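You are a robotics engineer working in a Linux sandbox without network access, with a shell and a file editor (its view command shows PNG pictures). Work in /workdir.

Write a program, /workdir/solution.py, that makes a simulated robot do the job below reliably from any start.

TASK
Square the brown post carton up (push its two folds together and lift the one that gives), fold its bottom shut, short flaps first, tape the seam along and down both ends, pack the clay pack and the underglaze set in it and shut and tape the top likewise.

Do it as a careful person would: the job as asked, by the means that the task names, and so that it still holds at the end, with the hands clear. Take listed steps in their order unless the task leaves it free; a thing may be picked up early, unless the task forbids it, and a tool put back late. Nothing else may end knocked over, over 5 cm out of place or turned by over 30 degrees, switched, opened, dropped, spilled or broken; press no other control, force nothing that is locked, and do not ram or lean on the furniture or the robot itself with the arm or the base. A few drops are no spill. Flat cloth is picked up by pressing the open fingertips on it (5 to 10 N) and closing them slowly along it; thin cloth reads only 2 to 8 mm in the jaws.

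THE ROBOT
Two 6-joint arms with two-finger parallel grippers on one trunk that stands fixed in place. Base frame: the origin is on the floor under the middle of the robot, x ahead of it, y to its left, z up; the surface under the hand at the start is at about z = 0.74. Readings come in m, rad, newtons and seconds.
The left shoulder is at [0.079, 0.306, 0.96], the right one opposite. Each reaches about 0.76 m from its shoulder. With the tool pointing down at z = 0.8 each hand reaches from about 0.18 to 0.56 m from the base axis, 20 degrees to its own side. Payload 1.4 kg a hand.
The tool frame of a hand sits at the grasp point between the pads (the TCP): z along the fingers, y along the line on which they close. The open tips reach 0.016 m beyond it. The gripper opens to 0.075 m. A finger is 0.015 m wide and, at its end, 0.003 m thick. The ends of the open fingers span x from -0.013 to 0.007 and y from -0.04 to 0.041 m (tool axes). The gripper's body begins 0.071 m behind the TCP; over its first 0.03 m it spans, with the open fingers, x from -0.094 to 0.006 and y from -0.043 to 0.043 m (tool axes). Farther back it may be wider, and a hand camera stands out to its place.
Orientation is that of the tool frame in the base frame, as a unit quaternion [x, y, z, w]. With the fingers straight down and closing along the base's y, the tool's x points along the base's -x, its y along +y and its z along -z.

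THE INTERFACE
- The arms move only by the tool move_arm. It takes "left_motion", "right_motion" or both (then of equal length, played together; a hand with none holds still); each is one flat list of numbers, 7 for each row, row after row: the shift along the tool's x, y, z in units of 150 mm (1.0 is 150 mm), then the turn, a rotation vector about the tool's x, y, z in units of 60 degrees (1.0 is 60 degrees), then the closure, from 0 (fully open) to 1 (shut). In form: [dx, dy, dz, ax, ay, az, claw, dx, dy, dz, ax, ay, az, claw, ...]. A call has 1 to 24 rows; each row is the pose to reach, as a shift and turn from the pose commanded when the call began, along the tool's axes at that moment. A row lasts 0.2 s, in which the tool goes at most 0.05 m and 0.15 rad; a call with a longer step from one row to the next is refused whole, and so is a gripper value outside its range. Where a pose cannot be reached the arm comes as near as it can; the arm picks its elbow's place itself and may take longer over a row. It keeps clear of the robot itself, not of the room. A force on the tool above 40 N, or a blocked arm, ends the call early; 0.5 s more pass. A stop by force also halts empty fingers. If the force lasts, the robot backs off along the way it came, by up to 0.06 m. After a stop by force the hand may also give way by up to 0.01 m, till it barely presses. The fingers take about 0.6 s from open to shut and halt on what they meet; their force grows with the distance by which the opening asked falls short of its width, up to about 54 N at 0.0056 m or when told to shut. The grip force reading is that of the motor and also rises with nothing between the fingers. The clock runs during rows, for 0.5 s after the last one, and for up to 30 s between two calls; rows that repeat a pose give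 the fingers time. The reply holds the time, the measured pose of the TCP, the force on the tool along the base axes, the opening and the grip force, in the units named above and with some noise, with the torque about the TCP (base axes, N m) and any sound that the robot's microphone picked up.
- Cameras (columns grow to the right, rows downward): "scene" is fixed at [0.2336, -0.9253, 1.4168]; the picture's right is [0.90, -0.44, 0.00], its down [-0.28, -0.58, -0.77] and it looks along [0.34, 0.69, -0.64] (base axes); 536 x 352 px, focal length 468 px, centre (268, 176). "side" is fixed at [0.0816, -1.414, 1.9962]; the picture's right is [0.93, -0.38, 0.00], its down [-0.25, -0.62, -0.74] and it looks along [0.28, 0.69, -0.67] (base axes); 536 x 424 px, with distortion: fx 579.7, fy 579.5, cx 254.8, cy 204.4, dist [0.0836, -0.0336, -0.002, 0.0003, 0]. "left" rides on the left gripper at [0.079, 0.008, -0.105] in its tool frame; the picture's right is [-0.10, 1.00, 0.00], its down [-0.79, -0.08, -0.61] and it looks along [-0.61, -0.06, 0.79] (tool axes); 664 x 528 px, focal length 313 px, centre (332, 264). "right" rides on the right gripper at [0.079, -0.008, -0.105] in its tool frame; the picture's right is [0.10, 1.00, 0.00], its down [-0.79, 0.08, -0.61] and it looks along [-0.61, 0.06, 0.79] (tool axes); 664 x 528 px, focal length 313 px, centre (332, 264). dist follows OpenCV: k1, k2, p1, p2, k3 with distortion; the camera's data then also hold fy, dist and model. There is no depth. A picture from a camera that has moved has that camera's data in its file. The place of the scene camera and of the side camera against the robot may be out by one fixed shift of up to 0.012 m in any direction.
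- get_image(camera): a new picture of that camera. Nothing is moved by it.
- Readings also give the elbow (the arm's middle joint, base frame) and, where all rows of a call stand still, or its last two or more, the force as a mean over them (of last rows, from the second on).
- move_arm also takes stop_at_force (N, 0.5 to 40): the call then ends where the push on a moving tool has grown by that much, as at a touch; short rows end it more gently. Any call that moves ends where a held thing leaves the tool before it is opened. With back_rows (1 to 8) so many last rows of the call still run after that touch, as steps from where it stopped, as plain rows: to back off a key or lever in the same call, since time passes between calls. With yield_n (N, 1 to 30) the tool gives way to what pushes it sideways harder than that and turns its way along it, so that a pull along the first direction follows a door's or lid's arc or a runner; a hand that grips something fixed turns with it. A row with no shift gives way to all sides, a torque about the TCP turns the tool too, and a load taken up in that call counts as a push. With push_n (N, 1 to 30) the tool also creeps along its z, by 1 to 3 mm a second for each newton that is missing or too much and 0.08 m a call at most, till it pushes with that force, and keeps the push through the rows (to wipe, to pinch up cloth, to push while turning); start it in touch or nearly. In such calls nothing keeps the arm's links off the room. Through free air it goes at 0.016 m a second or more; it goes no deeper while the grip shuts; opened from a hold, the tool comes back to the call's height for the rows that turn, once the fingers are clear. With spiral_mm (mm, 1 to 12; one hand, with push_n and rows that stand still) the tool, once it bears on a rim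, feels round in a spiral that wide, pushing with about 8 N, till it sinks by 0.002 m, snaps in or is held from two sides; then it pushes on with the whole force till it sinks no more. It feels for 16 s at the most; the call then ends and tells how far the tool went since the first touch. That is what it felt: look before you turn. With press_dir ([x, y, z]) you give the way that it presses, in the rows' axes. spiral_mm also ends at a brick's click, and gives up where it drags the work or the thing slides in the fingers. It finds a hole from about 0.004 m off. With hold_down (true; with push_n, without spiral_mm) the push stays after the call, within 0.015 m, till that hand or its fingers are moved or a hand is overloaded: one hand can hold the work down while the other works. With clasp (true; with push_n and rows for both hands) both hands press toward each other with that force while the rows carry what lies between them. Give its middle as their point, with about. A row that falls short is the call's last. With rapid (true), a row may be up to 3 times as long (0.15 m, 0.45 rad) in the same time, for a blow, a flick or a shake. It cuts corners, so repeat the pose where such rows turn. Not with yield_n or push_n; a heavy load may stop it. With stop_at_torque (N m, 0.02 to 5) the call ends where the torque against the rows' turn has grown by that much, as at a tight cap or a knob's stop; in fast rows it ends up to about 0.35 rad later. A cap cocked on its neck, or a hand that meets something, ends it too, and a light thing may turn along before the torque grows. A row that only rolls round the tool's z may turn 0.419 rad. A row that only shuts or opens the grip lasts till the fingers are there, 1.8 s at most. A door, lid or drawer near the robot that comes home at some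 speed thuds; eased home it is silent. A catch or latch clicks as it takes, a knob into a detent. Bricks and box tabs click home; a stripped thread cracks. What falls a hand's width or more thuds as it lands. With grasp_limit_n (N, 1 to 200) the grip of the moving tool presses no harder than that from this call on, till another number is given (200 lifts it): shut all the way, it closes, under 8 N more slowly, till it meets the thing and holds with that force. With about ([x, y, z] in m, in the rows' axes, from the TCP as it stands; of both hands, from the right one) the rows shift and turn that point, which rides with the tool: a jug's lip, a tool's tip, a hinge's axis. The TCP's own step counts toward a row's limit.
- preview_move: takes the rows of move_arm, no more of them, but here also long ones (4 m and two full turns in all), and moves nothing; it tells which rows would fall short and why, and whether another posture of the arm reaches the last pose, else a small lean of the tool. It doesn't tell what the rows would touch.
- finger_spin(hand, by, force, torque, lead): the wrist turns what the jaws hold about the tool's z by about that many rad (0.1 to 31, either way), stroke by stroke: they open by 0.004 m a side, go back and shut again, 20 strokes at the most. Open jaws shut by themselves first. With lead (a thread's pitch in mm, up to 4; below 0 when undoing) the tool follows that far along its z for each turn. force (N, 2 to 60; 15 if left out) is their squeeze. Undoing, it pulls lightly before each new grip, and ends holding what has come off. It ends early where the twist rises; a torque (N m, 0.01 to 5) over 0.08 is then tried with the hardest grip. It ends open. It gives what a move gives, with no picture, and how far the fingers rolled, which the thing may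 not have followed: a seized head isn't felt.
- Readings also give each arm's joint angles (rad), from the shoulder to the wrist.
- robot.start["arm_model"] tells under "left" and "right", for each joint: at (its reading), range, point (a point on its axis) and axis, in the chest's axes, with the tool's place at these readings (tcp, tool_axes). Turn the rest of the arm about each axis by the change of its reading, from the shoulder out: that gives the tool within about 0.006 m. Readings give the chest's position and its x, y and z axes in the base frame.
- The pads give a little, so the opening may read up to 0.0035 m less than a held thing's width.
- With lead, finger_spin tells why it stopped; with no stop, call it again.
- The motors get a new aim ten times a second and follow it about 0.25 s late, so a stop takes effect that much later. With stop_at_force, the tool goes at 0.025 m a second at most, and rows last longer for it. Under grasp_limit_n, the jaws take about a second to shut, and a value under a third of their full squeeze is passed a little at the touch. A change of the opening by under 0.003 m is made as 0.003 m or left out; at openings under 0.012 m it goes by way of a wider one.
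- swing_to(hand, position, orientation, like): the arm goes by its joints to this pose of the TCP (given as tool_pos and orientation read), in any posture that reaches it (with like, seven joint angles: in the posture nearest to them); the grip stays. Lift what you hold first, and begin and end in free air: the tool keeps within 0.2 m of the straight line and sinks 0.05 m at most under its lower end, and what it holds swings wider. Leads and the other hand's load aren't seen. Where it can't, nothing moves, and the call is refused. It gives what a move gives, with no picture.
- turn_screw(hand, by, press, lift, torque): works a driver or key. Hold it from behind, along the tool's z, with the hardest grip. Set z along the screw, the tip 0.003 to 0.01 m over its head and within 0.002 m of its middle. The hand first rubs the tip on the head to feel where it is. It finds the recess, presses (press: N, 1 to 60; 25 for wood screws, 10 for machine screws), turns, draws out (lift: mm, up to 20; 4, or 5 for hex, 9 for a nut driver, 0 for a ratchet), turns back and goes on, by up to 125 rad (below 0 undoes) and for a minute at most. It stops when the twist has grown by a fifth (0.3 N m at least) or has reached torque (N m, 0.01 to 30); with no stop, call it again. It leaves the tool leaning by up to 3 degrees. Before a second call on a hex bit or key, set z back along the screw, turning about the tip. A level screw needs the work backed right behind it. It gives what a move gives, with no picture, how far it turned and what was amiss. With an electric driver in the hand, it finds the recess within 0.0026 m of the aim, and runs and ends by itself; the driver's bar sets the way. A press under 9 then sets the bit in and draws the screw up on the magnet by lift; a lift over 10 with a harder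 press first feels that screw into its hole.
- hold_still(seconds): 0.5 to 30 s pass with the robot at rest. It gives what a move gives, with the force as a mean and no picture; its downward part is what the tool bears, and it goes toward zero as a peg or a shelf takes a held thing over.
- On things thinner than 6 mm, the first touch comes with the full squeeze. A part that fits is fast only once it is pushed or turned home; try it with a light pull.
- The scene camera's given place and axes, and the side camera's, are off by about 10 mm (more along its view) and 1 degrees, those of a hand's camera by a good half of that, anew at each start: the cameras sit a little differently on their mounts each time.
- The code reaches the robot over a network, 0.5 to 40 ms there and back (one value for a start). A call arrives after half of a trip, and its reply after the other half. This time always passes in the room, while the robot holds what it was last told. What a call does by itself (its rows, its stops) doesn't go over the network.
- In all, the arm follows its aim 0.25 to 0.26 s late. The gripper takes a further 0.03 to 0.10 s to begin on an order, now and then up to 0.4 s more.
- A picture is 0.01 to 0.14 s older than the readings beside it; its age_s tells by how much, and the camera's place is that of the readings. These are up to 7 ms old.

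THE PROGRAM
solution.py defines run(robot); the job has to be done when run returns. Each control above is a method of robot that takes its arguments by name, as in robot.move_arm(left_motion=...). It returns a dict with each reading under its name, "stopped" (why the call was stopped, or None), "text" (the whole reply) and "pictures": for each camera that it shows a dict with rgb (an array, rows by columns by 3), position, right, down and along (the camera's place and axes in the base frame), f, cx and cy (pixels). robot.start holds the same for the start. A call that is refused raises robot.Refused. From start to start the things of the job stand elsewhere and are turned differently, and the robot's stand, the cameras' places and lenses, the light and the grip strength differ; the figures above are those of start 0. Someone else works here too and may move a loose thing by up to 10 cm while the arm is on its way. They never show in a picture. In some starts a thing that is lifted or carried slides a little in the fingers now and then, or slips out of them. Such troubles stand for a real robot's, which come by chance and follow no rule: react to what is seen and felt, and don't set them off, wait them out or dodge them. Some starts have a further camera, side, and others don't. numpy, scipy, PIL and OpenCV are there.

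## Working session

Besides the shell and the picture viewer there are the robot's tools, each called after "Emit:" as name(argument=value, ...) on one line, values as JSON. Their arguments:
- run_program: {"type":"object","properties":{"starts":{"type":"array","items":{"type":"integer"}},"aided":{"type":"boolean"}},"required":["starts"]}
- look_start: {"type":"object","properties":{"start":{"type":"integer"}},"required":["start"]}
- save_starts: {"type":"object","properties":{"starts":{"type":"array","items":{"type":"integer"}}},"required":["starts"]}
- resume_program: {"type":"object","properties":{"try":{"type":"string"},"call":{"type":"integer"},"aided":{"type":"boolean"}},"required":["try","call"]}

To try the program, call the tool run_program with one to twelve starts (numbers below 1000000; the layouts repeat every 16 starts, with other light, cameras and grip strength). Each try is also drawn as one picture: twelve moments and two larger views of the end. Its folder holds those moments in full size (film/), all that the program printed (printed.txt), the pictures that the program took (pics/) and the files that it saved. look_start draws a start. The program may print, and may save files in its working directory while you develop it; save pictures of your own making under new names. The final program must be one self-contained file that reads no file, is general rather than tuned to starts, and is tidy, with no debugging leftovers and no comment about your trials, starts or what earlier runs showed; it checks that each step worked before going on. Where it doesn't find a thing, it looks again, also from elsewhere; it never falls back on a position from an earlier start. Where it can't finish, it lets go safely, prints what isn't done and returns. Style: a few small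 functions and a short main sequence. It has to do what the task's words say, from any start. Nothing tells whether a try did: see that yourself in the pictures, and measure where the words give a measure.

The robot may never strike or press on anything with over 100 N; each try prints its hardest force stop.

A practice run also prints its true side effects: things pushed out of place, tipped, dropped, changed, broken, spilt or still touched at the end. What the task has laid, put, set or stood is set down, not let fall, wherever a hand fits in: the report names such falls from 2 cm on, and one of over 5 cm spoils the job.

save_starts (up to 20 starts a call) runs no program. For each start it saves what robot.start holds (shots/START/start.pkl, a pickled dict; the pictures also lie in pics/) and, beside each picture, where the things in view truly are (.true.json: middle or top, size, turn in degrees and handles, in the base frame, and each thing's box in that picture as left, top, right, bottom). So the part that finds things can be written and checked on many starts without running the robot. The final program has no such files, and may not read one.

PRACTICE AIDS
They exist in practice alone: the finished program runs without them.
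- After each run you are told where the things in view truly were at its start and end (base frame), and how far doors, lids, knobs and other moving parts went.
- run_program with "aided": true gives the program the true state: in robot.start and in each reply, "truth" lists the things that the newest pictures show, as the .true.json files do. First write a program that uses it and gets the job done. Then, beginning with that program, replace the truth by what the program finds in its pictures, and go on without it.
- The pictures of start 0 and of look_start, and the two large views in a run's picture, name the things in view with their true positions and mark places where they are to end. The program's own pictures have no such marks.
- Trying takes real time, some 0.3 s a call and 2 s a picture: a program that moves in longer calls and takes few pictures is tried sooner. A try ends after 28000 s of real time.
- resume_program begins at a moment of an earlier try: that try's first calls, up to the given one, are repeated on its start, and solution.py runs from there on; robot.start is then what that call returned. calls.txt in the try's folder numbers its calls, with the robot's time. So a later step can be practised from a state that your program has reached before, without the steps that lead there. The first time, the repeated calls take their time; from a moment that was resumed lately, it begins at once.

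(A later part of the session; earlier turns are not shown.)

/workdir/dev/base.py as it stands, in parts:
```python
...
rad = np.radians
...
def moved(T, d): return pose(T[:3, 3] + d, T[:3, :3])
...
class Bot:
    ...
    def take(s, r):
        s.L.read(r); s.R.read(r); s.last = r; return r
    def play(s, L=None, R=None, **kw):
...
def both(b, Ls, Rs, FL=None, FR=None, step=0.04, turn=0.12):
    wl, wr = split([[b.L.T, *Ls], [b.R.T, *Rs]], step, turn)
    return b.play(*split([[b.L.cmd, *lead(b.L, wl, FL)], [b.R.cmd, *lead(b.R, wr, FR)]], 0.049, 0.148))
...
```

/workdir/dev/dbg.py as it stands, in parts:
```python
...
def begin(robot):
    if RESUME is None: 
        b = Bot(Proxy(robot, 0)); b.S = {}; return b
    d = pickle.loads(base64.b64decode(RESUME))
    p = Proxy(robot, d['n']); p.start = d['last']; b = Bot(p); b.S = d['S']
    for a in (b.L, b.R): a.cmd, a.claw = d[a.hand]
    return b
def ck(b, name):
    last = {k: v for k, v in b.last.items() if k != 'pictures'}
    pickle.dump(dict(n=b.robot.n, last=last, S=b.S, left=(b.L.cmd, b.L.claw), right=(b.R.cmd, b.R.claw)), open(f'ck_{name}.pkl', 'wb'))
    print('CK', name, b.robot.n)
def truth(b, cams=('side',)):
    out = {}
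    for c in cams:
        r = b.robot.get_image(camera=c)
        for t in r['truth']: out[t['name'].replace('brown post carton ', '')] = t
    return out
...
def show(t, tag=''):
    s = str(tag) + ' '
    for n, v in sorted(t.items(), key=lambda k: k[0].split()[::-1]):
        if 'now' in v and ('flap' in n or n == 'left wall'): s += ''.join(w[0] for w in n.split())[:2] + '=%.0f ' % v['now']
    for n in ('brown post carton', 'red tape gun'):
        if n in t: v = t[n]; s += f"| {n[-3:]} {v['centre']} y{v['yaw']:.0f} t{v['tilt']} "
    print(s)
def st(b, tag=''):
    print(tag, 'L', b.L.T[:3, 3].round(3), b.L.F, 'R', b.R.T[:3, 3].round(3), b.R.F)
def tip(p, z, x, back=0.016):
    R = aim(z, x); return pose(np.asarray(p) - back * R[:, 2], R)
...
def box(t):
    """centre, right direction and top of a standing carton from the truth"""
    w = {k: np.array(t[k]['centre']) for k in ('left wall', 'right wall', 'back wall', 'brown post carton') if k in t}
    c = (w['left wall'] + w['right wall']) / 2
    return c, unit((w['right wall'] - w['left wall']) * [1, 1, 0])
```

```bash
cd /workdir/dev; cat dbg.py; cat gun.py; cat mk.py; cat mon.py
```

```text
import pickle, base64
class Proxy:
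    def __init__(s, robot, n): s._r, s.n, s.start, s.Refused = robot, n, robot.start, robot.Refused
    def __getattr__(s, k):
        f = getattr(s._r, k)
        def g(*a, **kw):
            s.n += 1
            return f(*a, **kw)
        return g
def begin(robot):
    if RESUME is None: 
        b = Bot(Proxy(robot, 0)); b.S = {}; return b
    d = pickle.loads(base64.b64decode(RESUME))
    p = Proxy(robot, d['n']); p.start = d['last']; b = Bot(p); b.S = d['S']
    for a in (b.L, b.R): a.cmd, a.claw = d[a.hand]
    return b
def ck(b, name):
    last = {k: v for k, v in b.last.items() if k != 'pictures'}
    pickle.dump(dict(n=b.robot.n, last=last, S=b.S, left=(b.L.cmd, b.L.claw), right=(b.R.cmd, b.R.claw)), open(f'ck_{name}.pkl', 'wb'))
    print('CK', name, b.robot.n)
def truth(b, cams=('side',)):
    out = {}
    for c in cams:
        r = b.robot.get_image(camera=c)
        for t in r['truth']: out[t['name'].replace('brown post carton ', '')] = t
    return out
def tr(r): return {t['name'].replace('brown post carton ', ''): t for t in r.get('truth', [])}
def show(t, tag=''):
    s = str(tag) + ' '
    for n, v in sorted(t.items(), key=lambda k: k[0].split()[::-1]):
        if 'now' in v and ('flap' in n or n == 'left wall'): s += ''.join(w[0] for w in n.split())[:2] + '=%.0f ' % v['now']
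    for n in ('brown post carton', 'red tape gun'):
        if n in t: v = t[n]; s += f"| {n[-3:]} {v['centre']} y{v['yaw']:.0f} t{v['tilt']} "
    print(s)
def st(b, tag=''):
    print(tag, 'L', b.L.T[:3, 3].round(3), b.L.F, 'R', b.R.T[:3, 3].round(3), b.R.F)
def tip(p, z, x, back=0.016):
    R = aim(z, x); return pose(np.asarray(p) - back * R[:, 2], R)
def chk(a, *Ts):
    for T in Ts:
        q, m = ik(a.hand, T)
        if m < 0.05: print('LOW MARGIN', a.hand, T[:3, 3], q.round(2), round(m, 2))
LOG = []
_play = Bot.play
def _logplay(s, L=None, R=None, **k):
    for a, p in ((s.L, L), (s.R, R)):
        if p:
            m = [ik(a.hand, T)[1] for T in p]
            if min(m) < 0.005: chk(a, p[int(np.argmin(m))])
    r = _play(s, L=L, R=R, **k)
    for l in r['text'].split('\n'):
        if not l.startswith(('time', 'stops so', 'stopped in', 'left_', 'right_', 'chest', 'left joints', 'right joints')): print('NOTE', s.robot.n, l[:200])
    LOG.append({a.hand: dict(cmd=a.cmd.copy(), T=a.T.copy(), q=a.q.copy(), F=a.F.copy(), M=a.M.copy(), w=a.width, claw=a.claw, n=s.robot.n) for a in (s.L, s.R)})
    pickle.dump(LOG, open('log.pkl', 'wb'))
    return r
Bot.play = _logplay
def camera_pose(hand, eye, at, x_hint=None):
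    """tool pose that puts the hand camera at eye with `at` in the free part of its picture; best roll by IK"""
    eye = np.array(eye, float); al = unit(np.array(at) - eye); best = None
    R0 = aim(al, -Z if abs(al[2]) < 0.95 else -X)
    a = rad(37.6 - 20)
    for r in np.arange(-180, 180, 10):
        Rt = R0 @ rot(Z * rad(r)) @ aim([-np.sin(a), 0, np.cos(a)], [1, 0, 0]).T
        T = pose(eye - Rt @ [0.079, 0, -0.105], Rt); m = min(ik(hand, T)[1], 0.4) - abs(r) * 0.001
        if best is None or m > best[0]: best = m, T
    return best[1]
def box(t):
    """centre, right direction and top of a standing carton from the truth"""
    w = {k: np.array(t[k]['centre']) for k in ('left wall', 'right wall', 'back wall', 'brown post carton') if k in t}
    c = (w['left wall'] + w['right wall']) / 2
    return c, unit((w['right wall'] - w['left wall']) * [1, 1, 0])
ROLLER = np.array([0.1415, -0.0505, 0])
inv = np.linalg.inv
def grip(alpha=rad(20), gx=-0.07):
    z = np.array([np.sin(alpha), 0, -np.cos(alpha)])
    return pose([gx, -0.017, -0.005], np.column_stack([np.cross(-Y, z), -Y, z]))
GRIP = grip()
def gun(p, s, lean):
    gx = -np.cos(lean) * Z - np.sin(lean) * s; gz = np.cross(Z, s); R = np.column_stack([gx, np.cross(gz, gx), gz])
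    return pose(p - R @ ROLLER, R) @ GRIP
AT = (inv(GRIP) @ [*ROLLER, 1])[:3]
LOAD = (0.42, (inv(GRIP) @ [0.01, 0, 0, 1])[:3])
def roller(a): return (a.T @ [*AT, 1])[:3]
def take_gun(b, c, yaw):
    R = b.R; R.claw = 0.0
    for d in range(0, 40, 2):
        H = pose(c, rot(Z * yaw)) @ GRIP; G = pose(H[:3, 3], rot(Z * rad(d)) @ H[:3, :3])
        if ik('right', G)[1] > 0.1: break
    print('misaligned', d)
    glide(b, R, *arc(R, moved(G, 0.1 * Z))); settle(b, R, moved(G, 0.04 * Z)); b.look('right'); settle(b, R, G); b.look('right')
    R.claw = 1.0; b.play(R=[R.cmd] * 5); print('width', R.width, R.grip); st(b)
    R.load = LOAD
    glide(b, R, moved(G, 0.08 * Z), step=0.02); st(b, 'lifted'); print(R.M)
#!/usr/bin/env python3
"""mk.py exp.py [run ck]"""
import sys, glob, base64, pickle, os
os.chdir('/workdir/dev')
res = 'None'
if len(sys.argv) > 2:
    d = sorted(glob.glob('/workdir/runs/%s*' % ('' if sys.argv[2] == 'last' else sys.argv[2])))[-1]
    raw = open(f'{d}/ck_{sys.argv[3]}.pkl', 'rb').read()
    res = repr(base64.b64encode(raw).decode()); print('resume', os.path.basename(d), pickle.loads(raw)['n'])
src = open('base.py').read() + f'\nRESUME = {res}\n' + open('dbg.py').read() + open(sys.argv[1]).read()
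compile(src, 'solution.py', 'exec')
open('../solution.py', 'w').write(src)
#!/usr/bin/env python3
"""mon.py run_dir|last pattern[,pattern] [cols] [scale] : montage to v/a.png"""
import sys, glob, cv2, numpy as np, os
d = sys.argv[1]
if d == 'last': d = sorted(glob.glob('/workdir/runs/*'))[-1]
elif not os.path.isdir(d): d = sorted(glob.glob('/workdir/runs/%s*' % d))[-1]
fs = []
for p in sys.argv[2].split(','):
    sl = slice(None)
    if '@' in p:
        p, s = p.split('@'); sl = slice(*[int(x) if x else None for x in s.split(':')])
    fs += sorted(glob.glob(f'{d}/{p}.png') or glob.glob(f'{d}/pics/*{p}.png'))[sl]
cols = int(sys.argv[3]) if len(sys.argv) > 3 else 3
sc = float(sys.argv[4]) if len(sys.argv) > 4 else 1
crop = [int(x) for x in sys.argv[5].split(',')] if len(sys.argv) > 5 else None
ims = []
for f in fs:
    im = cv2.imread(f)
    if crop: im = im[crop[1]:crop[3], crop[0]:crop[2]]
    im = cv2.resize(im, None, fx=sc, fy=sc, interpolation=cv2.INTER_AREA if sc < 1 else cv2.INTER_CUBIC)
    cv2.putText(im, os.path.basename(f)[:-4], (3, 14), 0, 0.5, (0, 255, 255), 1); ims.append(im)
h = max(i.shape[0] for i in ims); w = max(i.shape[1] for i in ims)
cols = min(cols, len(ims))
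out = np.zeros((h * ((len(ims) + cols - 1) // cols), w * cols, 3), np.uint8)
for k, i in enumerate(ims): out[k // cols * h:k // cols * h + i.shape[0], k % cols * w:k % cols * w + i.shape[1]] = i
cv2.imwrite('/workdir/v/a.png', out); print(d, len(ims), out.shape)
```

```bash
cd /workdir/dev; cat e3.py; echo -------; cat f2.py; echo -------; cat f3.py
```

```text
def run(robot):
    b = begin(robot); R, L = b.R, b.L
    t = tr(robot.start)['brown post carton']
    c = np.array(t['centre'][:2] + [0.74]); yaw = rad(t['yaw']); u = np.array([np.cos(yaw), np.sin(yaw), 0]); v = np.cross(Z, u)
    L.claw = R.claw = 1.0
    zl = unit(0.66 * v + 0.1 * u - 0.75 * Z); zr = unit(0.3 * v - 0.55 * u - 0.75 * Z)
    pl = c + 0.02 * u - 0.138 * v; pr = c + 0.275 * u - 0.03 * v
    Tl = lambda p: tip(p, zl, -u); Tr = lambda p: tip(p, zr, -v)
    b.play(L=plan(L, [Tl(pl + 0.15 * Z), Tl(pl + 0.025 * Z)]), R=plan(R, [Tr(pr + 0.15 * Z), Tr(pr + 0.025 * Z)])); st(b, 'above'); print(L.q)
    touch(b, L, -Z); zl0 = L.T[2, 3]
    touch(b, R, -Z); st(b, 'touch'); zr0 = R.T[2, 3]
    T = Tl(pl); T[2, 3] = zl0 + 0.0045
    for s in np.arange(0, 0.021, 0.005):
        G = moved(T, s * v); settle(b, L, G, 3)
    b.look('left'); show(truth(b, ['scene']))
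    glide(b, L, moved(G, -0.003 * Z), F=-9 * Z); st(b, 'pin'); b.look('left'); print('height', L.T[2, 3] - zl0)
    T = Tr(pr); T[2, 3] = zr0 + 0.001; settle(b, R, T, 2)
    glide(b, R, moved(T, -0.03 * u), step=0.005); st(b, 'in')
    ck(b, 'a')
    def arc(th):
        t = rad(th)
        return Tr(c + 0.11 * u - 0.03 * v + 0.15 * (np.cos(t) * u + np.sin(t) * Z) + 0.003 * Z + (-0.014 * u - 0.012 * Z) * np.cos(t) - 0.025 * Z * np.sin(t))
    for ths in ((10, 15), (20, 30), (40, 50, 60), (70, 80, 90)):
        glide(b, R, *[arc(t) for t in ths], step=0.008); st(b, ths[-1]); show(truth(b, ['scene']))
    b.look('left')
    b.S.update(c=c, u=u, v=v, zl0=zl0, zr0=zr0)
    ck(b, 'b')
    glide(b, R, *[arc(t) for t in (80, 70, 60, 50, 40)], step=0.01); show(truth(b, ['scene']), 'released')
    b.take(b.robot.hold_still(seconds=10)); show(truth(b, ['scene']), '10 s')
    glide(b, R, *[arc(t) for t in range(50, 121, 10)], step=0.01); st(b); show(truth(b, ['scene']), 'over')
    glide(b, R, *[arc(t) for t in range(110, 49, -10)], step=0.01); show(truth(b, ['scene']), 'released')
    b.take(b.robot.hold_still(seconds=10)); show(truth(b, ['scene', 'side']), '10 s')
    ck(b, 'c')
-------
def pinch(p, u, phi, gam=rad(25)):
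    v = np.cross(Z, u); d = np.cos(phi) * v - np.sin(phi) * Z
    return pose(p, aim(np.cos(gam) * d - np.sin(gam) * u, u))
def run(robot):
    b = begin(robot); R, L = b.R, b.L
    u = unit([0.017, -1, 0]); v = np.cross(Z, u); p = np.array([0.412, -0.02, 0.897])
    R.claw = 0.0
    G = pinch(p, u, rad(8))
    glide(b, L, moved(L.T, 0.1 * Z - 0.03 * X), moved(L.T, 0.13 * Z + 0.35 * Y))
    glide(b, R, moved(R.T, 0.06 * Z - 0.1 * X), pinch(p - 0.07 * v - 0.2 * Y + 0.02 * Z, u, rad(30)), moved(G, -0.06 * v))
    settle(b, R, G)
    R.claw = 1.0; b.play(R=[R.cmd] * 5)
    R.load = (0.11, np.array([0, 0, 0.1]))
    p1 = np.array([0.49, -0.085, 1.0])
    glide(b, R, *[pinch(p + (p1 - p) * np.array([s * s, s, np.sin(s * np.pi / 2)]), u, rad(8 + 76 * s)) for s in np.linspace(0.1, 1, 10)], step=0.015, turn=0.07)
    glide(b, R, pinch(p1 + [0.01, 0, -0.02], u, rad(84)), step=0.005); show(truth(b, ['scene']))
    R.load = None; H = R.T.copy(); glide(b, R, moved(H, -0.004 * Z), F=-3 * Z)
    t = truth(b, ['scene', 'side']); show(t); c, u = box(t); print(c, u)
    b.S.update(c=c, u=u); ck(b, 'up')
    L.claw = 1.0; v = np.cross(Z, u)
    def P(sg, th):
        th = rad(th); i = -sg * u; p = np.r_[c[:2], 0.914 + 0.008] + sg * 0.11 * u + 0.055 * (np.sin(th) * i + np.cos(th) * Z) + 0.008 * (np.sin(th) * Z - np.cos(th) * i)
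        el = rad(40) + th * 0.15
        return tip(p, np.cos(el) * i - np.sin(el) * Z + 0.25 * v, -Z)
    def sweep(a, z): glide(b, L, *[P(-1, t) for t in np.linspace(a, z, 12)], step=0.015)
    glide(b, L, moved(P(-1, -30), 0.06 * Y + 0.03 * Z), P(-1, -30)); st(b)
    th = -30
    for top, wait in ((45, 0), (95, 0), (135, 0), (160, 0), (160, 20)):
        sweep(th, top); st(b, top)
        if wait: b.take(b.robot.hold_still(seconds=wait))
        show(truth(b, ['scene'])); th = max(-10, top - 110)
        sweep(top, th); show(truth(b, ['scene']), 'released')
    b.take(b.robot.hold_still(seconds=20)); show(truth(b, ['scene', 'side']), '20 s')
    ck(b, 'short')
-------
def run(robot):
    b = begin(robot); R, L = b.R, b.L
    c, u = b.S['c'], b.S['u']; v = np.cross(Z, u)
    L.claw = 1.0
    W = lambda d: tip(np.r_[c[:2], 0.88] - (0.113 - d) * u - 0.02 * v, u - 0.7 * Z + 0.3 * v, -Z)
    glide(b, L, moved(W(-0.05), 0.08 * Z), W(-0.03), W(0.11), step=0.015); show(truth(b, ['scene']), 'pushed')
    for k in range(3): b.take(b.robot.hold_still(seconds=30))
    glide(b, L, W(-0.03), moved(W(-0.05), 0.08 * Z), step=0.015); show(truth(b, ['scene']), 'free')
    H = R.T.copy(); glide(b, R, moved(H, 0.025 * Z), step=0.01); show(truth(b, ['scene']), 'lifted')
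    b.take(b.robot.hold_still(seconds=10)); show(truth(b, ['scene']), 'lifted 10 s')
    glide(b, R, H, step=0.005)
    R.claw = 0.5; b.play(R=[R.cmd] * 5); glide(b, R, moved(R.T, -0.06 * R.T[:3, 2]), moved(R.T, 0.07 * Z - 0.2 * Y - 0.1 * X))
    t = truth(b, ['scene', 'side']); show(t); c, u = box(t); print(c, u); v = np.cross(Z, u)
    b.S.update(c=c, u=u); ck(b, 'up')
    L.claw = R.claw = 0.0
    def P(sg, th):
        th = rad(th); i = -sg * u; p = np.r_[c[:2], 0.914 + 0.008] + sg * 0.11 * u + 0.06 * (np.sin(th) * i + np.cos(th) * Z) + 0.008 * (np.sin(th) * Z - np.cos(th) * i)
        el = rad(35) + th * 0.15
        return tip(p, np.cos(el) * i - np.sin(el) * Z, -Z)
    def sweep(a, z): both(b, [P(-1, t) for t in np.linspace(a, z, 12)], [P(1, t) for t in np.linspace(a, z, 12)], step=0.015)
    both(b, [moved(P(-1, -30), 0.06 * Y + 0.03 * Z), P(-1, -30)], [moved(P(1, -30), -0.06 * Y + 0.03 * Z), P(1, -30)])
    sweep(-30, 20); st(b); show(truth(b, ['scene']))
    sweep(20, 50); st(b); show(truth(b, ['scene']))
    L.claw = R.claw = 1.0; th = 50
    ck(b, 'half')
    for top, wait in ((95, 0), (135, 0), (160, 0), (160, 30)):
        sweep(th, top); st(b, top)
        if wait: b.take(b.robot.hold_still(seconds=wait))
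        show(truth(b, ['scene'])); th = max(-10, top - 110)
        sweep(top, th); show(truth(b, ['scene']), 'released')
    b.take(b.robot.hold_still(seconds=20)); show(truth(b, ['scene', 'side']), '20 s')
    ck(b, 'short')
```

View /workdir/start0/pics/000_scene.png

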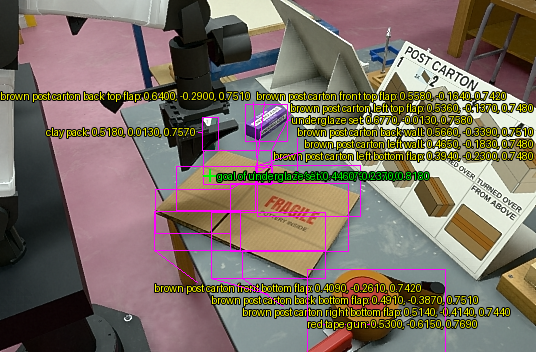

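```bash
cd /workdir; cat runs/025_start4/printed.txt | head -60; python3 dev/mon.py 025 'scene' 4 1.3 170,20,410,260; cat shots/4/pics/*scene.true.json | head -c 5000
```

```text
pushed bb=3 fb=0 lb=-0 rb=-0 bt=0 ft=1 lt=-0 rt=-0 lw=135 | ton [0.401, -0.193, 0.87] y-88 t88 
free bb=3 fb=0 lb=-0 rb=-0 bt=0 ft=1 lt=-0 rt=-0 lw=135 | ton [0.401, -0.193, 0.869] y-88 t88 
lifted bb=-2 fb=0 lb=-0 rb=-0 bt=0 ft=1 lt=-0 rt=-0 lw=90 | ton [0.358, -0.09, 0.875] y-88 t83 
lifted 10 s bb=-2 fb=0 lb=-0 rb=-0 bt=0 ft=1 lt=-0 rt=-0 lw=90 | ton [0.359, -0.09, 0.874] y-88 t83 
 bb=1 fb=0 lb=-0 rb=-0 bt=0 ft=1 lt=-0 rt=-0 lw=92 | ton [0.358, -0.09, 0.866] y-87 t90 | gun [0.511, -0.511, 0.769] y27 t0 
[ 0.435  -0.0845  0.866 ] [ 0.0448 -0.999   0.    ]
CK up 115
 L [0.43  0.033 0.988] [-3.8  4.2 -0.9] R [ 0.44  -0.199  0.992] [ 2.7 -3.7  2.4]
 bb=1 fb=0 lb=10 rb=10 bt=0 ft=1 lt=-0 rt=-0 lw=91 | ton [0.358, -0.09, 0.866] y-87 t90 | gun [0.511, -0.511, 0.769] y27 t0 
 L [0.432 0.006 0.977] [-3.6  5.3  0.2] R [ 0.439 -0.17   0.983] [ 1.6 -2.7  3.1]
 bb=1 fb=0 lb=34 rb=34 bt=0 ft=1 lt=-0 rt=-0 lw=91 | ton [0.359, -0.09, 0.866] y-87 t90 | gun [0.511, -0.511, 0.769] y27 t0 
CK half 120
95 L [ 0.434 -0.023  0.95 ] [-4.8  3.7  2.4] R [ 0.438 -0.143  0.945] [-0.5 -0.5  3.7]
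 bb=1 fb=0 lb=70 rb=75 bt=2 ft=-0 lt=-0 rt=-0 lw=91 | ton [0.395, -0.093, 0.866] y-87 t90 | gun [0.511, -0.511, 0.769] y27 t0 
released bb=1 fb=0 lb=34 rb=37 bt=1 ft=0 lt=-0 rt=-0 lw=90 | ton [0.394, -0.093, 0.866] y-87 t90 | gun [0.511, -0.511, 0.769] y27 t0 
135 L [ 0.436 -0.025  0.945] [-2.4  3.4 12.8] R [ 0.442 -0.149  0.906] [0.7 1.7 2.5]
 bb=1 fb=0 lb=73 rb=111 bt=3 ft=-1 lt=-0 rt=-0 lw=91 | ton [0.396, -0.093, 0.866] y-87 t90 | gun [0.511, -0.511, 0.769] y27 t0 
released bb=1 fb=0 lb=39 rb=59 bt=2 ft=-0 lt=-0 rt=-0 lw=90 | ton [0.395, -0.094, 0.866] y-87 t90 | gun [0.511, -0.511, 0.769] y27 t0 
160 L [ 0.439 -0.021  0.94 ] [-1.4  0.8 16.3] R [ 0.447 -0.161  0.893] [2.4 2.2 4.1]
 bb=1 fb=0 lb=76 rb=126 bt=3 ft=-2 lt=-0 rt=-0 lw=90 | ton [0.398, -0.097, 0.866] y-87 t90 | gun [0.511, -0.511, 0.769] y27 t0 
released bb=1 fb=1 lb=42 rb=69 bt=1 ft=0 lt=-0 rt=-0 lw=88 | ton [0.395, -0.103, 0.866] y-87 t90 | gun [0.511, -0.511, 0.769] y27 t0 
160 L [ 0.438 -0.023  0.937] [-0.6 -0.5 15.2] R [ 0.446 -0.164  0.891] [1.3 1.9 3.7]
 bb=1 fb=0 lb=79 rb=126 bt=2 ft=-1 lt=-0 rt=-0 lw=89 | ton [0.396, -0.103, 0.866] y-87 t90 | gun [0.511, -0.511, 0.769] y27 t0 
released bb=1 fb=1 lb=46 rb=76 bt=1 ft=0 lt=-0 rt=-0 lw=89 | ton [0.394, -0.112, 0.866] y-87 t90 | gun [0.511, -0.511, 0.769] y27 t0 
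20 s bb=1 fb=1 lb=46 rb=76 bt=1 ft=0 lt=-0 rt=-0 lw=89 | ton [0.394, -0.112, 0.866] y-87 t90 | gun [0.511, -0.511, 0.769] y27 t0 
CK short 140
/workdir/runs/025_start4 16 (1248, 1248, 3)
{"time_s": 0.0, "things": [{"name": "brown post carton", "centre": [0.503, -0.067, 0.742], "size": [0.22, 0.101, 0.004], "yaw": -91.0, "tilt": 0, "foot_top_z": [0.74, 0.743]}, {"name": "clay pack", "centre": [0.441, 0.291, 0.757], "size": [0.1, 0.052, 0.034], "yaw": -136.0, "tilt": 0, "foot_top_z": [0.74, 0.774], "box": [327, 125, 358, 146]}, {"name": "brown post carton inside", "top": [0.459, -0.066, 0.818], "size": [0.208, 0.138], "yaw": -91.0}, {"name": "underglaze set", "centre": [0.432, 0.163, 0.758], "size": [0.12, 0.045, 0.036], "yaw": 16.0, "tilt": 0, "foot_top_z": [0.74, 0.776], "box": [294, 132, 331, 163]}, {"name": "red tape gun", "centre": [0.511, -0.511, 0.769], "size": [0.307, 0.125, 0.058], "yaw": 27.0, "tilt": 0, "foot_top_z": [0.74, 0.798], "handles": [[0.436, -0.57, 0.769]], "box": [68, 236, 156, 320]}, {"name": "brown post carton left bottom flap", "centre": [0.419, -0.03, 0.748], "handles": [[0.389, -0.053, 0.749]], "moves": "turns", "axis": [-0.02, -1.0, 0.03], "pivot": [0.458, -0.031, 0.748], "now": 0.0, "shut_open": [90.0, 0.0], "box": [236, 154, 286, 186]}, {"name": "brown post carton front bottom flap", "centre": [0.415, -0.065, 0.742], "handles": [[0.386, -0.029, 0.742]], "moves": "turns", "axis": [0.02, 1.0, 0.0], "pivot": [0.453, -0.066, 0.742], "now": 0.0, "shut_open": [90.0, 0.0]}, {"name": "brown post carton left wall", "centre": [0.504, -0.032, 0.748], "moves": "turns", "axis": [-1.0, 0.02, 0.0], "pivot": [0.503, -0.107, 0.749], "now": 2.0, "shut_open": [90.0, 0.0], "box": [247, 169, 303, 208]}, {"name": "brown post carton right bottom flap", "centre": [0.414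, -0.25, 0.744], "handles": [[0.385, -0.226, 0.744]], "moves": "turns", "axis": [0.02, 1.0, -0.03], "pivot": [0.453, -0.251, 0.744], "now": -0.0, "shut_open": [90.0, 0.0]}, {"name": "brown post carton back bottom flap", "centre": [0.411, -0.215, 0.751], "handles": [[0.381, -0.25, 0.751]], "moves": "turns", "axis": [-0.02, -1.0, 0.0], "pivot": [0.45, -0.216, 0.751], "now": 0.0, "shut_open": [90.0, 0.0], "box": [171, 169, 245, 215]}, {"name": "brown post carton right wall", "centre": [0.499, -0.252, 0.744], "moves": "turns", "axis": [-1.0, 0.02, 0.0], "pivot": [0.501, -0.177, 0.743], "now": 2.0, "shut_open": [90.0, 0.0]}, {"name": "brown post carton left top flap", "centre": [0.589, -0.034, 0.748], "handles": [[0.619, -0.035, 0.748]], "moves": "turns", "axis": [0.02, 1.0, -0.03], "pivot": [0.551, -0.033, 0.748], "now": 0.0, "shut_open": [90.0, 0.0], "box": [262, 189, 317, 228]}, {"name": "brown post carton back wall", "centre": [0.5, -0.217, 0.751], "moves": "turns", "axis": [-1.0, 0.02, 0.0], "pivot": [0.498, -0.327, 0.749], "now": 178.0, "shut_open": [90.0, 0.0], "box": [178, 185, 262, 244]}, {"name": "brown post carton front top flap", "centre": [0.592, -0.069, 0.742], "handles": [[0.622, -0.07, 0.742]], "moves": "turns", "axis": [-0.02, -1.0, 0.0], "pivot": [0.554, -0.068, 0.742], "now": 0.0, "shut_open": [90.0, 0.0], "box": [254, 208, 317, 242]}, {"name": "cloths class drawer", "centre": [0.434, -0.892, 1.005], "handles": [[0.326, -0.892, 1.004]], "moves": "slides", "axis": [-1.0, 0.0, 0.0], "now": 0.0, "shut_open": [0.0, 0.176]}, {"name": "kidneys class drawer", "centre": [0.434, -0.892, 0.897], "handles": [[0.326, -0.892, 0.896]], "moves": "slides", "axis": [-1.0, 0.0, 0.0], "now": 0.0, "shut_open": [0.0, 0.176]}]}
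```

View /workdir/v/a.png

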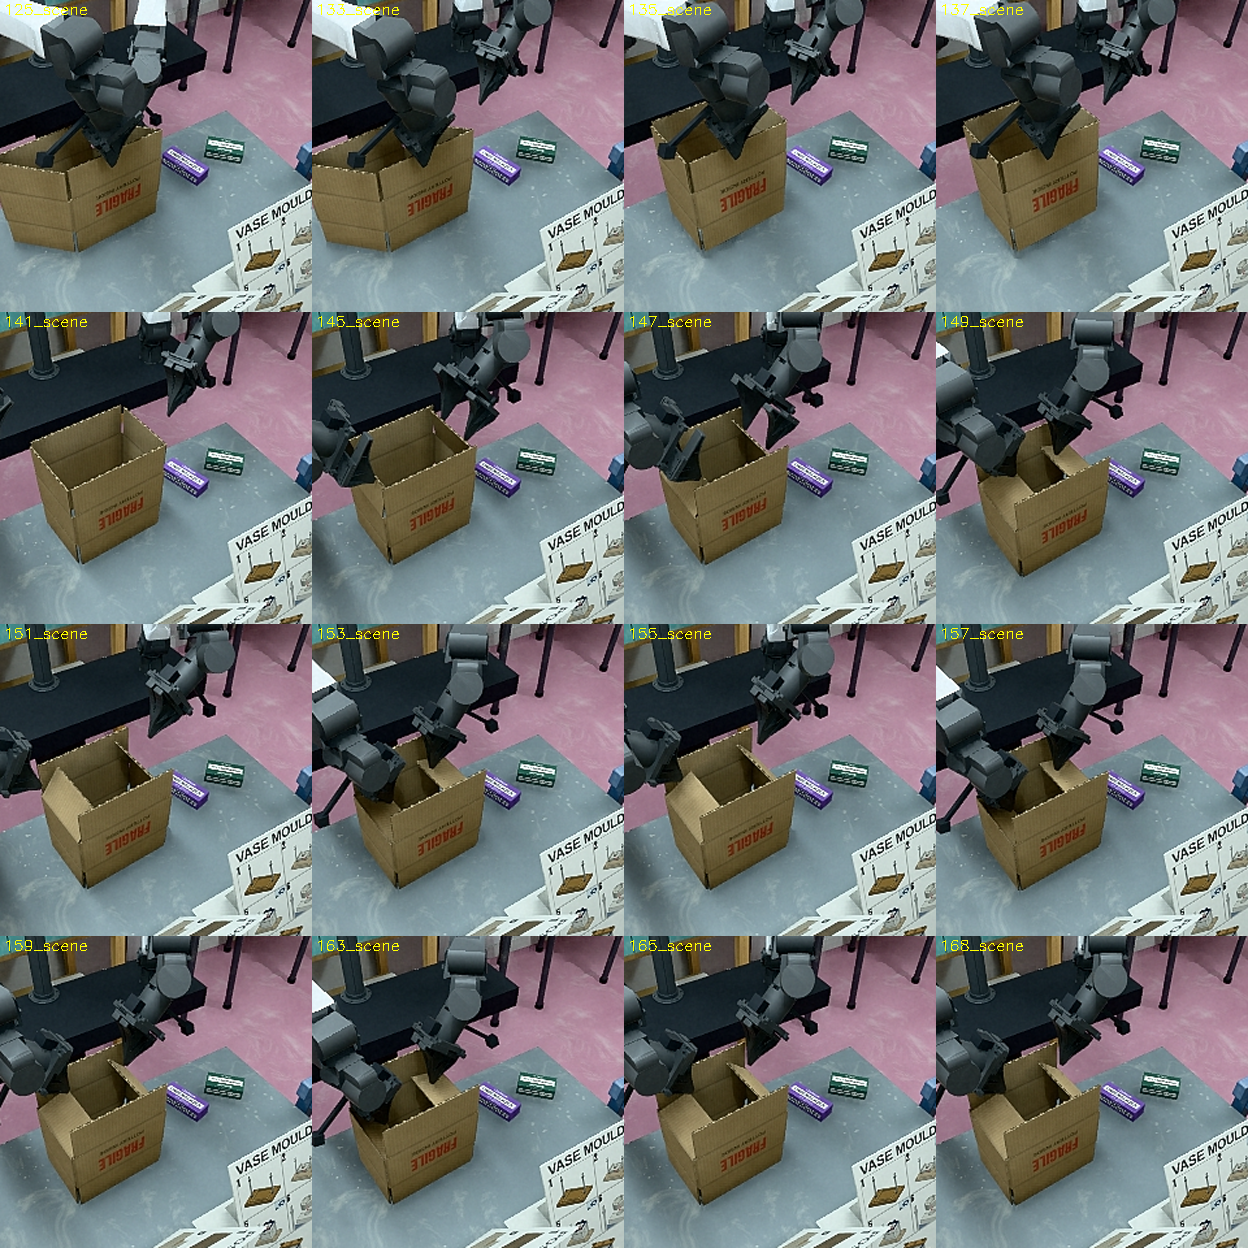

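```bash
cd /workdir/dev; cat > h1.py <<'E'
def run(robot):
    b = begin(robot); R, L = b.R, b.L
    c, u = b.S['c'], b.S['u']; v = np.cross(Z, u)
    def P(sg, th, r=0.06):
        th = rad(th); i = -sg * u; p = np.r_[c[:2], 0.914 + 0.008] + sg * 0.11 * u + r * (np.sin(th) * i + np.cos(th) * Z) + 0.008 * (np.sin(th) * Z - np.cos(th) * i)
        el = rad(35) + th * 0.25
        return tip(p, np.cos(el) * i - np.sin(el) * Z, -Z)
    def sweep(a, z, r=0.06): both(b, [P(-1, t, r) for t in np.linspace(a, z, 12)], [P(1, t, r) for t in np.linspace(a, z, 12)], step=0.015)
    L.claw = R.claw = 0.0
    sweep(50, -10)
    L.claw = R.claw = 1.0; b.play(L=[L.cmd] * 4, R=[R.cmd] * 4)
    sweep(-10, 100, 0.05); st(b); show(truth(b, ['scene']))
    sweep(100, 165, 0.05); st(b); show(truth(b, ['scene']))
    for k in range(2): b.take(b.robot.hold_still(seconds=30))
    sweep(165, 20, 0.05); t = truth(b, ['scene', 'side']); show(t, 'released'); c, u = box(t); v = np.cross(Z, u); print(c, u)
    b.S.update(c=c, u=u); ck(b, 'short')
    def Q(sg, th, r=0.05):
        th = rad(th); i = -sg * v; p = np.r_[c[:2], 0.9175 + 0.008] + sg * 0.076 * v + sg * 0.015 * u + r * (np.sin(th) * i + np.cos(th) * Z) + 0.012 * (np.sin(th) * Z - np.cos(th) * i)
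        return tip(p, -sg * u * 0.7 + 0.15 * v - 0.75 * Z, -Z)
    def sweep(a, z): both(b, [Q(-1, t) for t in np.linspace(a, z, 12)], [Q(1, t) for t in np.linspace(a, z, 12)], step=0.015)
    both(b, [moved(L.T, 0.06 * Z), moved(Q(-1, -25), 0.07 * Z), Q(-1, -25)], [moved(R.T, 0.06 * Z), moved(Q(1, -25), 0.07 * Z), Q(1, -25)]); st(b); show(truth(b, ['scene']))
    sweep(-25, 45); st(b); show(truth(b, ['scene']))
    sweep(45, 100); st(b); show(truth(b, ['scene']))
    A, B = L.T.copy(), R.T.copy()
    both(b, [moved(A, -0.003 * Z)], [moved(B, -0.003 * Z)], -7 * Z, -7 * Z); st(b); show(truth(b, ['scene']))
    ck(b, 'long')
    for n in (0, 4, 8, 12):
        for k in range(n): b.take(b.robot.hold_still(seconds=30))
        both(b, [moved(A, 0.07 * Z - 0.03 * v)], [moved(B, 0.07 * Z + 0.03 * v)], step=0.015); show(truth(b, ['scene']), f'released {n}')
        if n == 12: break
        both(b, [A, moved(A, -0.003 * Z)], [B, moved(B, -0.003 * Z)], step=0.015); both(b, [moved(A, -0.003 * Z)], [moved(B, -0.003 * Z)], -7 * Z, -7 * Z); show(truth(b, ['scene']))
    b.take(b.robot.hold_still(seconds=30)); show(truth(b, ['scene', 'side']), '30 s')
    ck(b, 'shut')
E
python3 mk.py h1.py 025 half
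```

```text
resume 025_start4 120
```

Emit:
resume_program(try="025_start4", call=120, aided=true)

```text
start 4: the program ran to its end; ended at 1175 s after 63 calls; force stops 0; side effects: none; picture: runs/026_start4/film.png
truly, at the start (base frame, m): brown post carton middle [0.503, -0.067, 0.742], turned -91.0 degrees; clay pack middle [0.441, 0.291, 0.757], turned -136.0 degrees; brown post carton inside top [0.459, -0.066, 0.818], turned -91.0 degrees; underglaze set middle [0.432, 0.163, 0.758], turned 16.0 degrees; red tape gun middle [0.511, -0.511, 0.769], turned 27.0 degrees; brown post carton left bottom flap middle [0.419, -0.03, 0.748], turned to 0.0 degrees (shut 90.0, open 0.0); brown post carton front bottom flap middle [0.415, -0.065, 0.742], turned to 0.0 degrees (shut 90.0, open 0.0); brown post carton left wall middle [0.504, -0.032, 0.748], turned to 2.0 degrees (shut 90.0, open 0.0); brown post carton right bottom flap middle [0.414, -0.25, 0.744], turned to -0.0 degrees (shut 90.0, open 0.0); brown post carton back bottom flap middle [0.411, -0.215, 0.751], turned to 0.0 degrees (shut 90.0, open 0.0); brown post carton right wall middle [0.499, -0.252, 0.744], turned to 2.0 degrees (shut 90.0, open 0.0); brown post carton left top flap middle [0.589, -0.034, 0.748], turned to 0.0 degrees (shut 90.0, open 0.0); brown post carton back wall middle [0.5, -0.217, 0.751], turned to 178.0 degrees (shut 90.0, open 0.0); brown post carton front top flap middle [0.592, -0.069, 0.742], turned to 0.0 degrees (shut 90.0, open 0.0); cloths class drawer middle [0.434, -0.892, 1.005], slid to 0.0 (shut 0.0, open 0.176); kidneys class drawer middle [0.434, -0.892, 0.897], slid to 0.0 (shut 0.0, open 0.176)
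truly, at the end (base frame, m): brown post carton middle [0.389, -0.081, 0.866], turned -94.0 degrees; clay pack middle [0.441, 0.291, 0.757], turned -136.0 degrees; brown post carton inside top [0.465, -0.087, 0.911], turned -94.0 degrees; underglaze set middle [0.432, 0.164, 0.758], turned 16.0 degrees; brown post carton front bottom flap middle [0.39, -0.081, 0.955], turned to 2.4 degrees (shut 90.0, open 0.0); brown post carton back bottom flap middle [0.542, -0.094, 0.955], turned to 0.3 degrees (shut 90.0, open 0.0); brown post carton right bottom flap middle [0.461, -0.161, 0.918], turned to 82.8 degrees (shut 90.0, open 0.0); brown post carton left bottom flap middle [0.47, -0.013, 0.922], turned to 76.3 degrees (shut 90.0, open 0.0); brown post carton back wall middle [0.542, -0.094, 0.866], turned to 90.9 degrees (shut 90.0, open 0.0); brown post carton right wall middle [0.457, -0.199, 0.866], turned to 89.1 degrees (shut 90.0, open 0.0); brown post carton left wall middle [0.474, 0.024, 0.866], turned to 89.1 degrees (shut 90.0, open 0.0); brown post carton front top flap middle [0.389, -0.081, 0.778], turned to -0.3 degrees (shut 90.0, open 0.0); brown post carton back top flap middle [0.541, -0.094, 0.778], turned to 1.4 degrees (shut 90.0, open 0.0); brown post carton right top flap middle [0.457, -0.199, 0.782], turned to -0.0 degrees (shut 90.0, open 0.0); brown post carton left top flap middle [0.474, 0.024, 0.782], turned to -0.0 degrees (shut 90.0, open 0.0); carton leaflet middle [0.826, -0.261, 0.873], turned -86.0 degrees
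truly, parts that move: brown post carton left bottom flap turns from 90 (shut) to 0 (open) degrees: 0 at the start, -0.3 to 127.5 on the way, 76.3 at the end; brown post carton front bottom flap turns from 90 (shut) to 0 (open) degrees: 0 at the start, 0 to 15.1 on the way, 2.4 at the end; brown post carton left wall turns from 90 (shut) to 0 (open) degrees: 2 at the start, 2 to 135 on the way, 89.1 at the end; brown post carton right bottom flap turns from 90 (shut) to 0 (open) degrees: -0 at the start, -0 to 138.1 on the way, 82.8 at the end; brown post carton back bottom flap turns from 90 (shut) to 0 (open) degrees: 0 at the start, -1.7 to 11.1 on the way, 0.3 at the end; brown post carton right wall turns from 90 (shut) to 0 (open) degrees: 2 at the start, 2 to 135 on the way, 89.1 at the end; brown post carton left top flap turns from 90 (shut) to 0 (open) degrees: 0 at the start, 0 to 0 on the way, -0 at the end; brown post carton back wall turns from 90 (shut) to 0 (open) degrees: 178 at the start, 45 to 178 on the way, 90.9 at the end
 L [ 0.435 -0.015  0.95 ] [-4.1  4.5  1.9] R [ 0.442 -0.151  0.944] [ 1.4 -0.6  5.5]
 bb=1 fb=0 lb=67 rb=74 bt=1 ft=1 lt=-0 rt=-0 lw=90 | ton [0.359, -0.09, 0.866] y-87 t90 | gun [0.511, -0.511, 0.769] y27 t0 
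 L [ 0.439 -0.009  0.906] [ 1.3 -2.7  2.6] R [ 0.442 -0.163  0.898] [-0.8  2.2  2.6]
 bb=1 fb=0 lb=123 rb=134 bt=1 ft=1 lt=-0 rt=-0 lw=90 | ton [0.359, -0.09, 0.866] y-87 t90 | gun [0.511, -0.511, 0.769] y27 t0 
released bb=1 fb=0 lb=77 rb=84 bt=1 ft=1 lt=-0 rt=-0 lw=90 | ton [0.359, -0.09, 0.866] y-87 t90 | gun [0.511, -0.511, 0.769] y27 t0 
[ 0.4355 -0.086   0.866 ] [ 0.049  -0.9988  0.    ]
CK short 131
 L [ 0.324 -0.069  0.98 ] [-0.3 -1.2  1.2] R [ 0.543 -0.105  0.969] [5.  0.4 1.6]
 bb=1 fb=0 lb=77 rb=84 bt=1 ft=1 lt=-0 rt=-0 lw=90 | ton [0.359, -0.09, 0.866] y-87 t90 
 L [ 0.364 -0.067  0.983] [-3.2  0.2  0.9] R [ 0.505 -0.11   0.99 ] [ 6.3 -0.3  2. ]
 bb=10 fb=9 lb=77 rb=84 bt=1 ft=1 lt=-0 rt=-0 lw=90 | ton [0.356, -0.09, 0.866] y-90 t90 
 L [ 0.38  -0.074  0.966] [-8.4  1.7  9.2] R [ 0.514 -0.11   0.988] [ 4.6 -3.2  8.3]
 bb=11 fb=15 lb=78 rb=84 bt=9 ft=-4 lt=-0 rt=-0 lw=90 | ton [0.367, -0.09, 0.866] y-90 t90 
 L [ 0.36  -0.061  0.942] [-2.9  0.8  3.5] R [ 0.521 -0.112  0.989] [0.4 1.  7.5]
 bb=8 fb=9 lb=77 rb=84 bt=8 ft=-1 lt=-0 rt=-0 lw=90 | ton [0.368, -0.088, 0.866] y-91 t90 
CK long 139
released 0 bb=1 fb=2 lb=77 rb=84 bt=2 ft=-0 lt=-0 rt=-0 lw=92 | ton [0.371, -0.087, 0.866] y-93 t90 
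 bb=4 fb=9 lb=77 rb=83 bt=3 ft=0 lt=-0 rt=-0 lw=91 | ton [0.374, -0.086, 0.866] y-93 t90 
released 4 bb=1 fb=2 lb=77 rb=83 bt=2 ft=-0 lt=-0 rt=-0 lw=92 | ton [0.378, -0.086, 0.866] y-94 t90 
 bb=1 fb=4 lb=77 rb=83 bt=2 ft=-0 lt=-0 rt=-0 lw=90 | ton [0.386, -0.082, 0.867] y-95 t90 
released 8 bb=0 fb=2 lb=77 rb=83 bt=2 ft=-0 lt=-0 rt=-0 lw=90 | ton [0.387, -0.081, 0.866] y-95 t90 
 bb=0 fb=3 lb=77 rb=83 bt=2 ft=-0 lt=-0 rt=-0 lw=89 | ton [0.389, -0.081, 0.866] y-94 t90 
released 12 bb=0 fb=2 lb=76 rb=83 bt=1 ft=-0 lt=-0 rt=-0 lw=89 | ton [0.389, -0.081, 0.866] y-94 t90 
30 s bb=0 fb=2 lb=76 rb=83 bt=1 ft=-0 lt=-0 rt=-0 lw=89 | ton [0.389, -0.081, 0.866] y-94 t90 
CK shut 183
```

```bash
cd /workdir; python3 dev/mon.py 026 'scene@2:8' 3 1.6 170,20,410,260
```

```text
/workdir/runs/026_start4 6 (768, 1152, 3)
```

View /workdir/v/a.png

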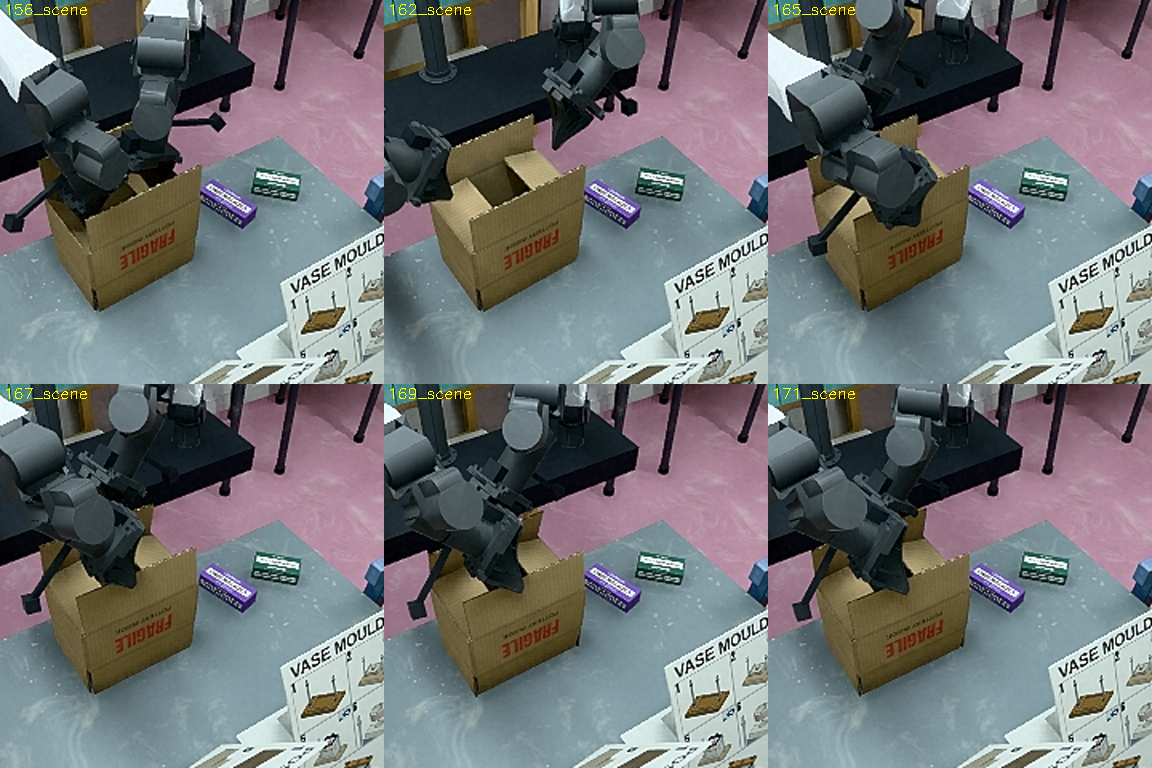

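```bash
cd /workdir/dev; cat > h2.py <<'E'
def run(robot):
    b = begin(robot); R, L = b.R, b.L
    c, u = b.S['c'], b.S['u']; v = np.cross(Z, u)
    def P(sg, d, h, el=68):
        i = -sg * u; el = rad(el)
        return tip(np.r_[c[:2], 0.914 + h] + sg * (0.11 - d) * u, np.cos(el) * i - np.sin(el) * Z, -Z)
    def pair(*A, **k): both(b, [P(-1, *a) for a in A], [P(1, *a) for a in A], step=0.015, **k)
    pair((0.03, 0.05), (0.04, 0.0), (0.04, -0.04)); st(b); show(truth(b, ['scene']))
    pair((0.035, -0.065)); st(b); show(truth(b, ['scene']))
    b.take(b.robot.hold_still(seconds=20))
    pair((0.04, -0.04), (0.04, 0.05)); t = truth(b, ['scene', 'side']); show(t, 'released'); c, u = box(t); v = np.cross(Z, u); print(c, u)
    b.S.update(c=c, u=u); ck(b, 'short')
    def Q(sg, th, r=0.05):
        th = rad(th); i = -sg * v; p = np.r_[c[:2], 0.9175 + 0.008] + sg * 0.076 * v + sg * 0.015 * u + r * (np.sin(th) * i + np.cos(th) * Z) + 0.012 * (np.sin(th) * Z - np.cos(th) * i)
        return tip(p, -sg * u * 0.7 + 0.15 * v - 0.75 * Z, -Z)
    def sweep(a, z): both(b, [Q(-1, t) for t in np.linspace(a, z, 12)], [Q(1, t) for t in np.linspace(a, z, 12)], step=0.015)
    both(b, [moved(L.T, 0.06 * Z), moved(Q(-1, -25), 0.07 * Z), Q(-1, -25)], [moved(R.T, 0.06 * Z), moved(Q(1, -25), 0.07 * Z), Q(1, -25)]); st(b); show(truth(b, ['scene']))
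    sweep(-25, 45); st(b); show(truth(b, ['scene']))
    sweep(45, 70); st(b); show(truth(b, ['scene']))
    sweep(70, 100); st(b); show(truth(b, ['scene']))
    A, B = L.T.copy(), R.T.copy()
    both(b, [moved(A, -0.003 * Z)], [moved(B, -0.003 * Z)], -7 * Z, -7 * Z); st(b); show(truth(b, ['scene']))
    ck(b, 'long')
E
python3 mk.py h2.py 026 short
```

```text
resume 026_start4 131
```

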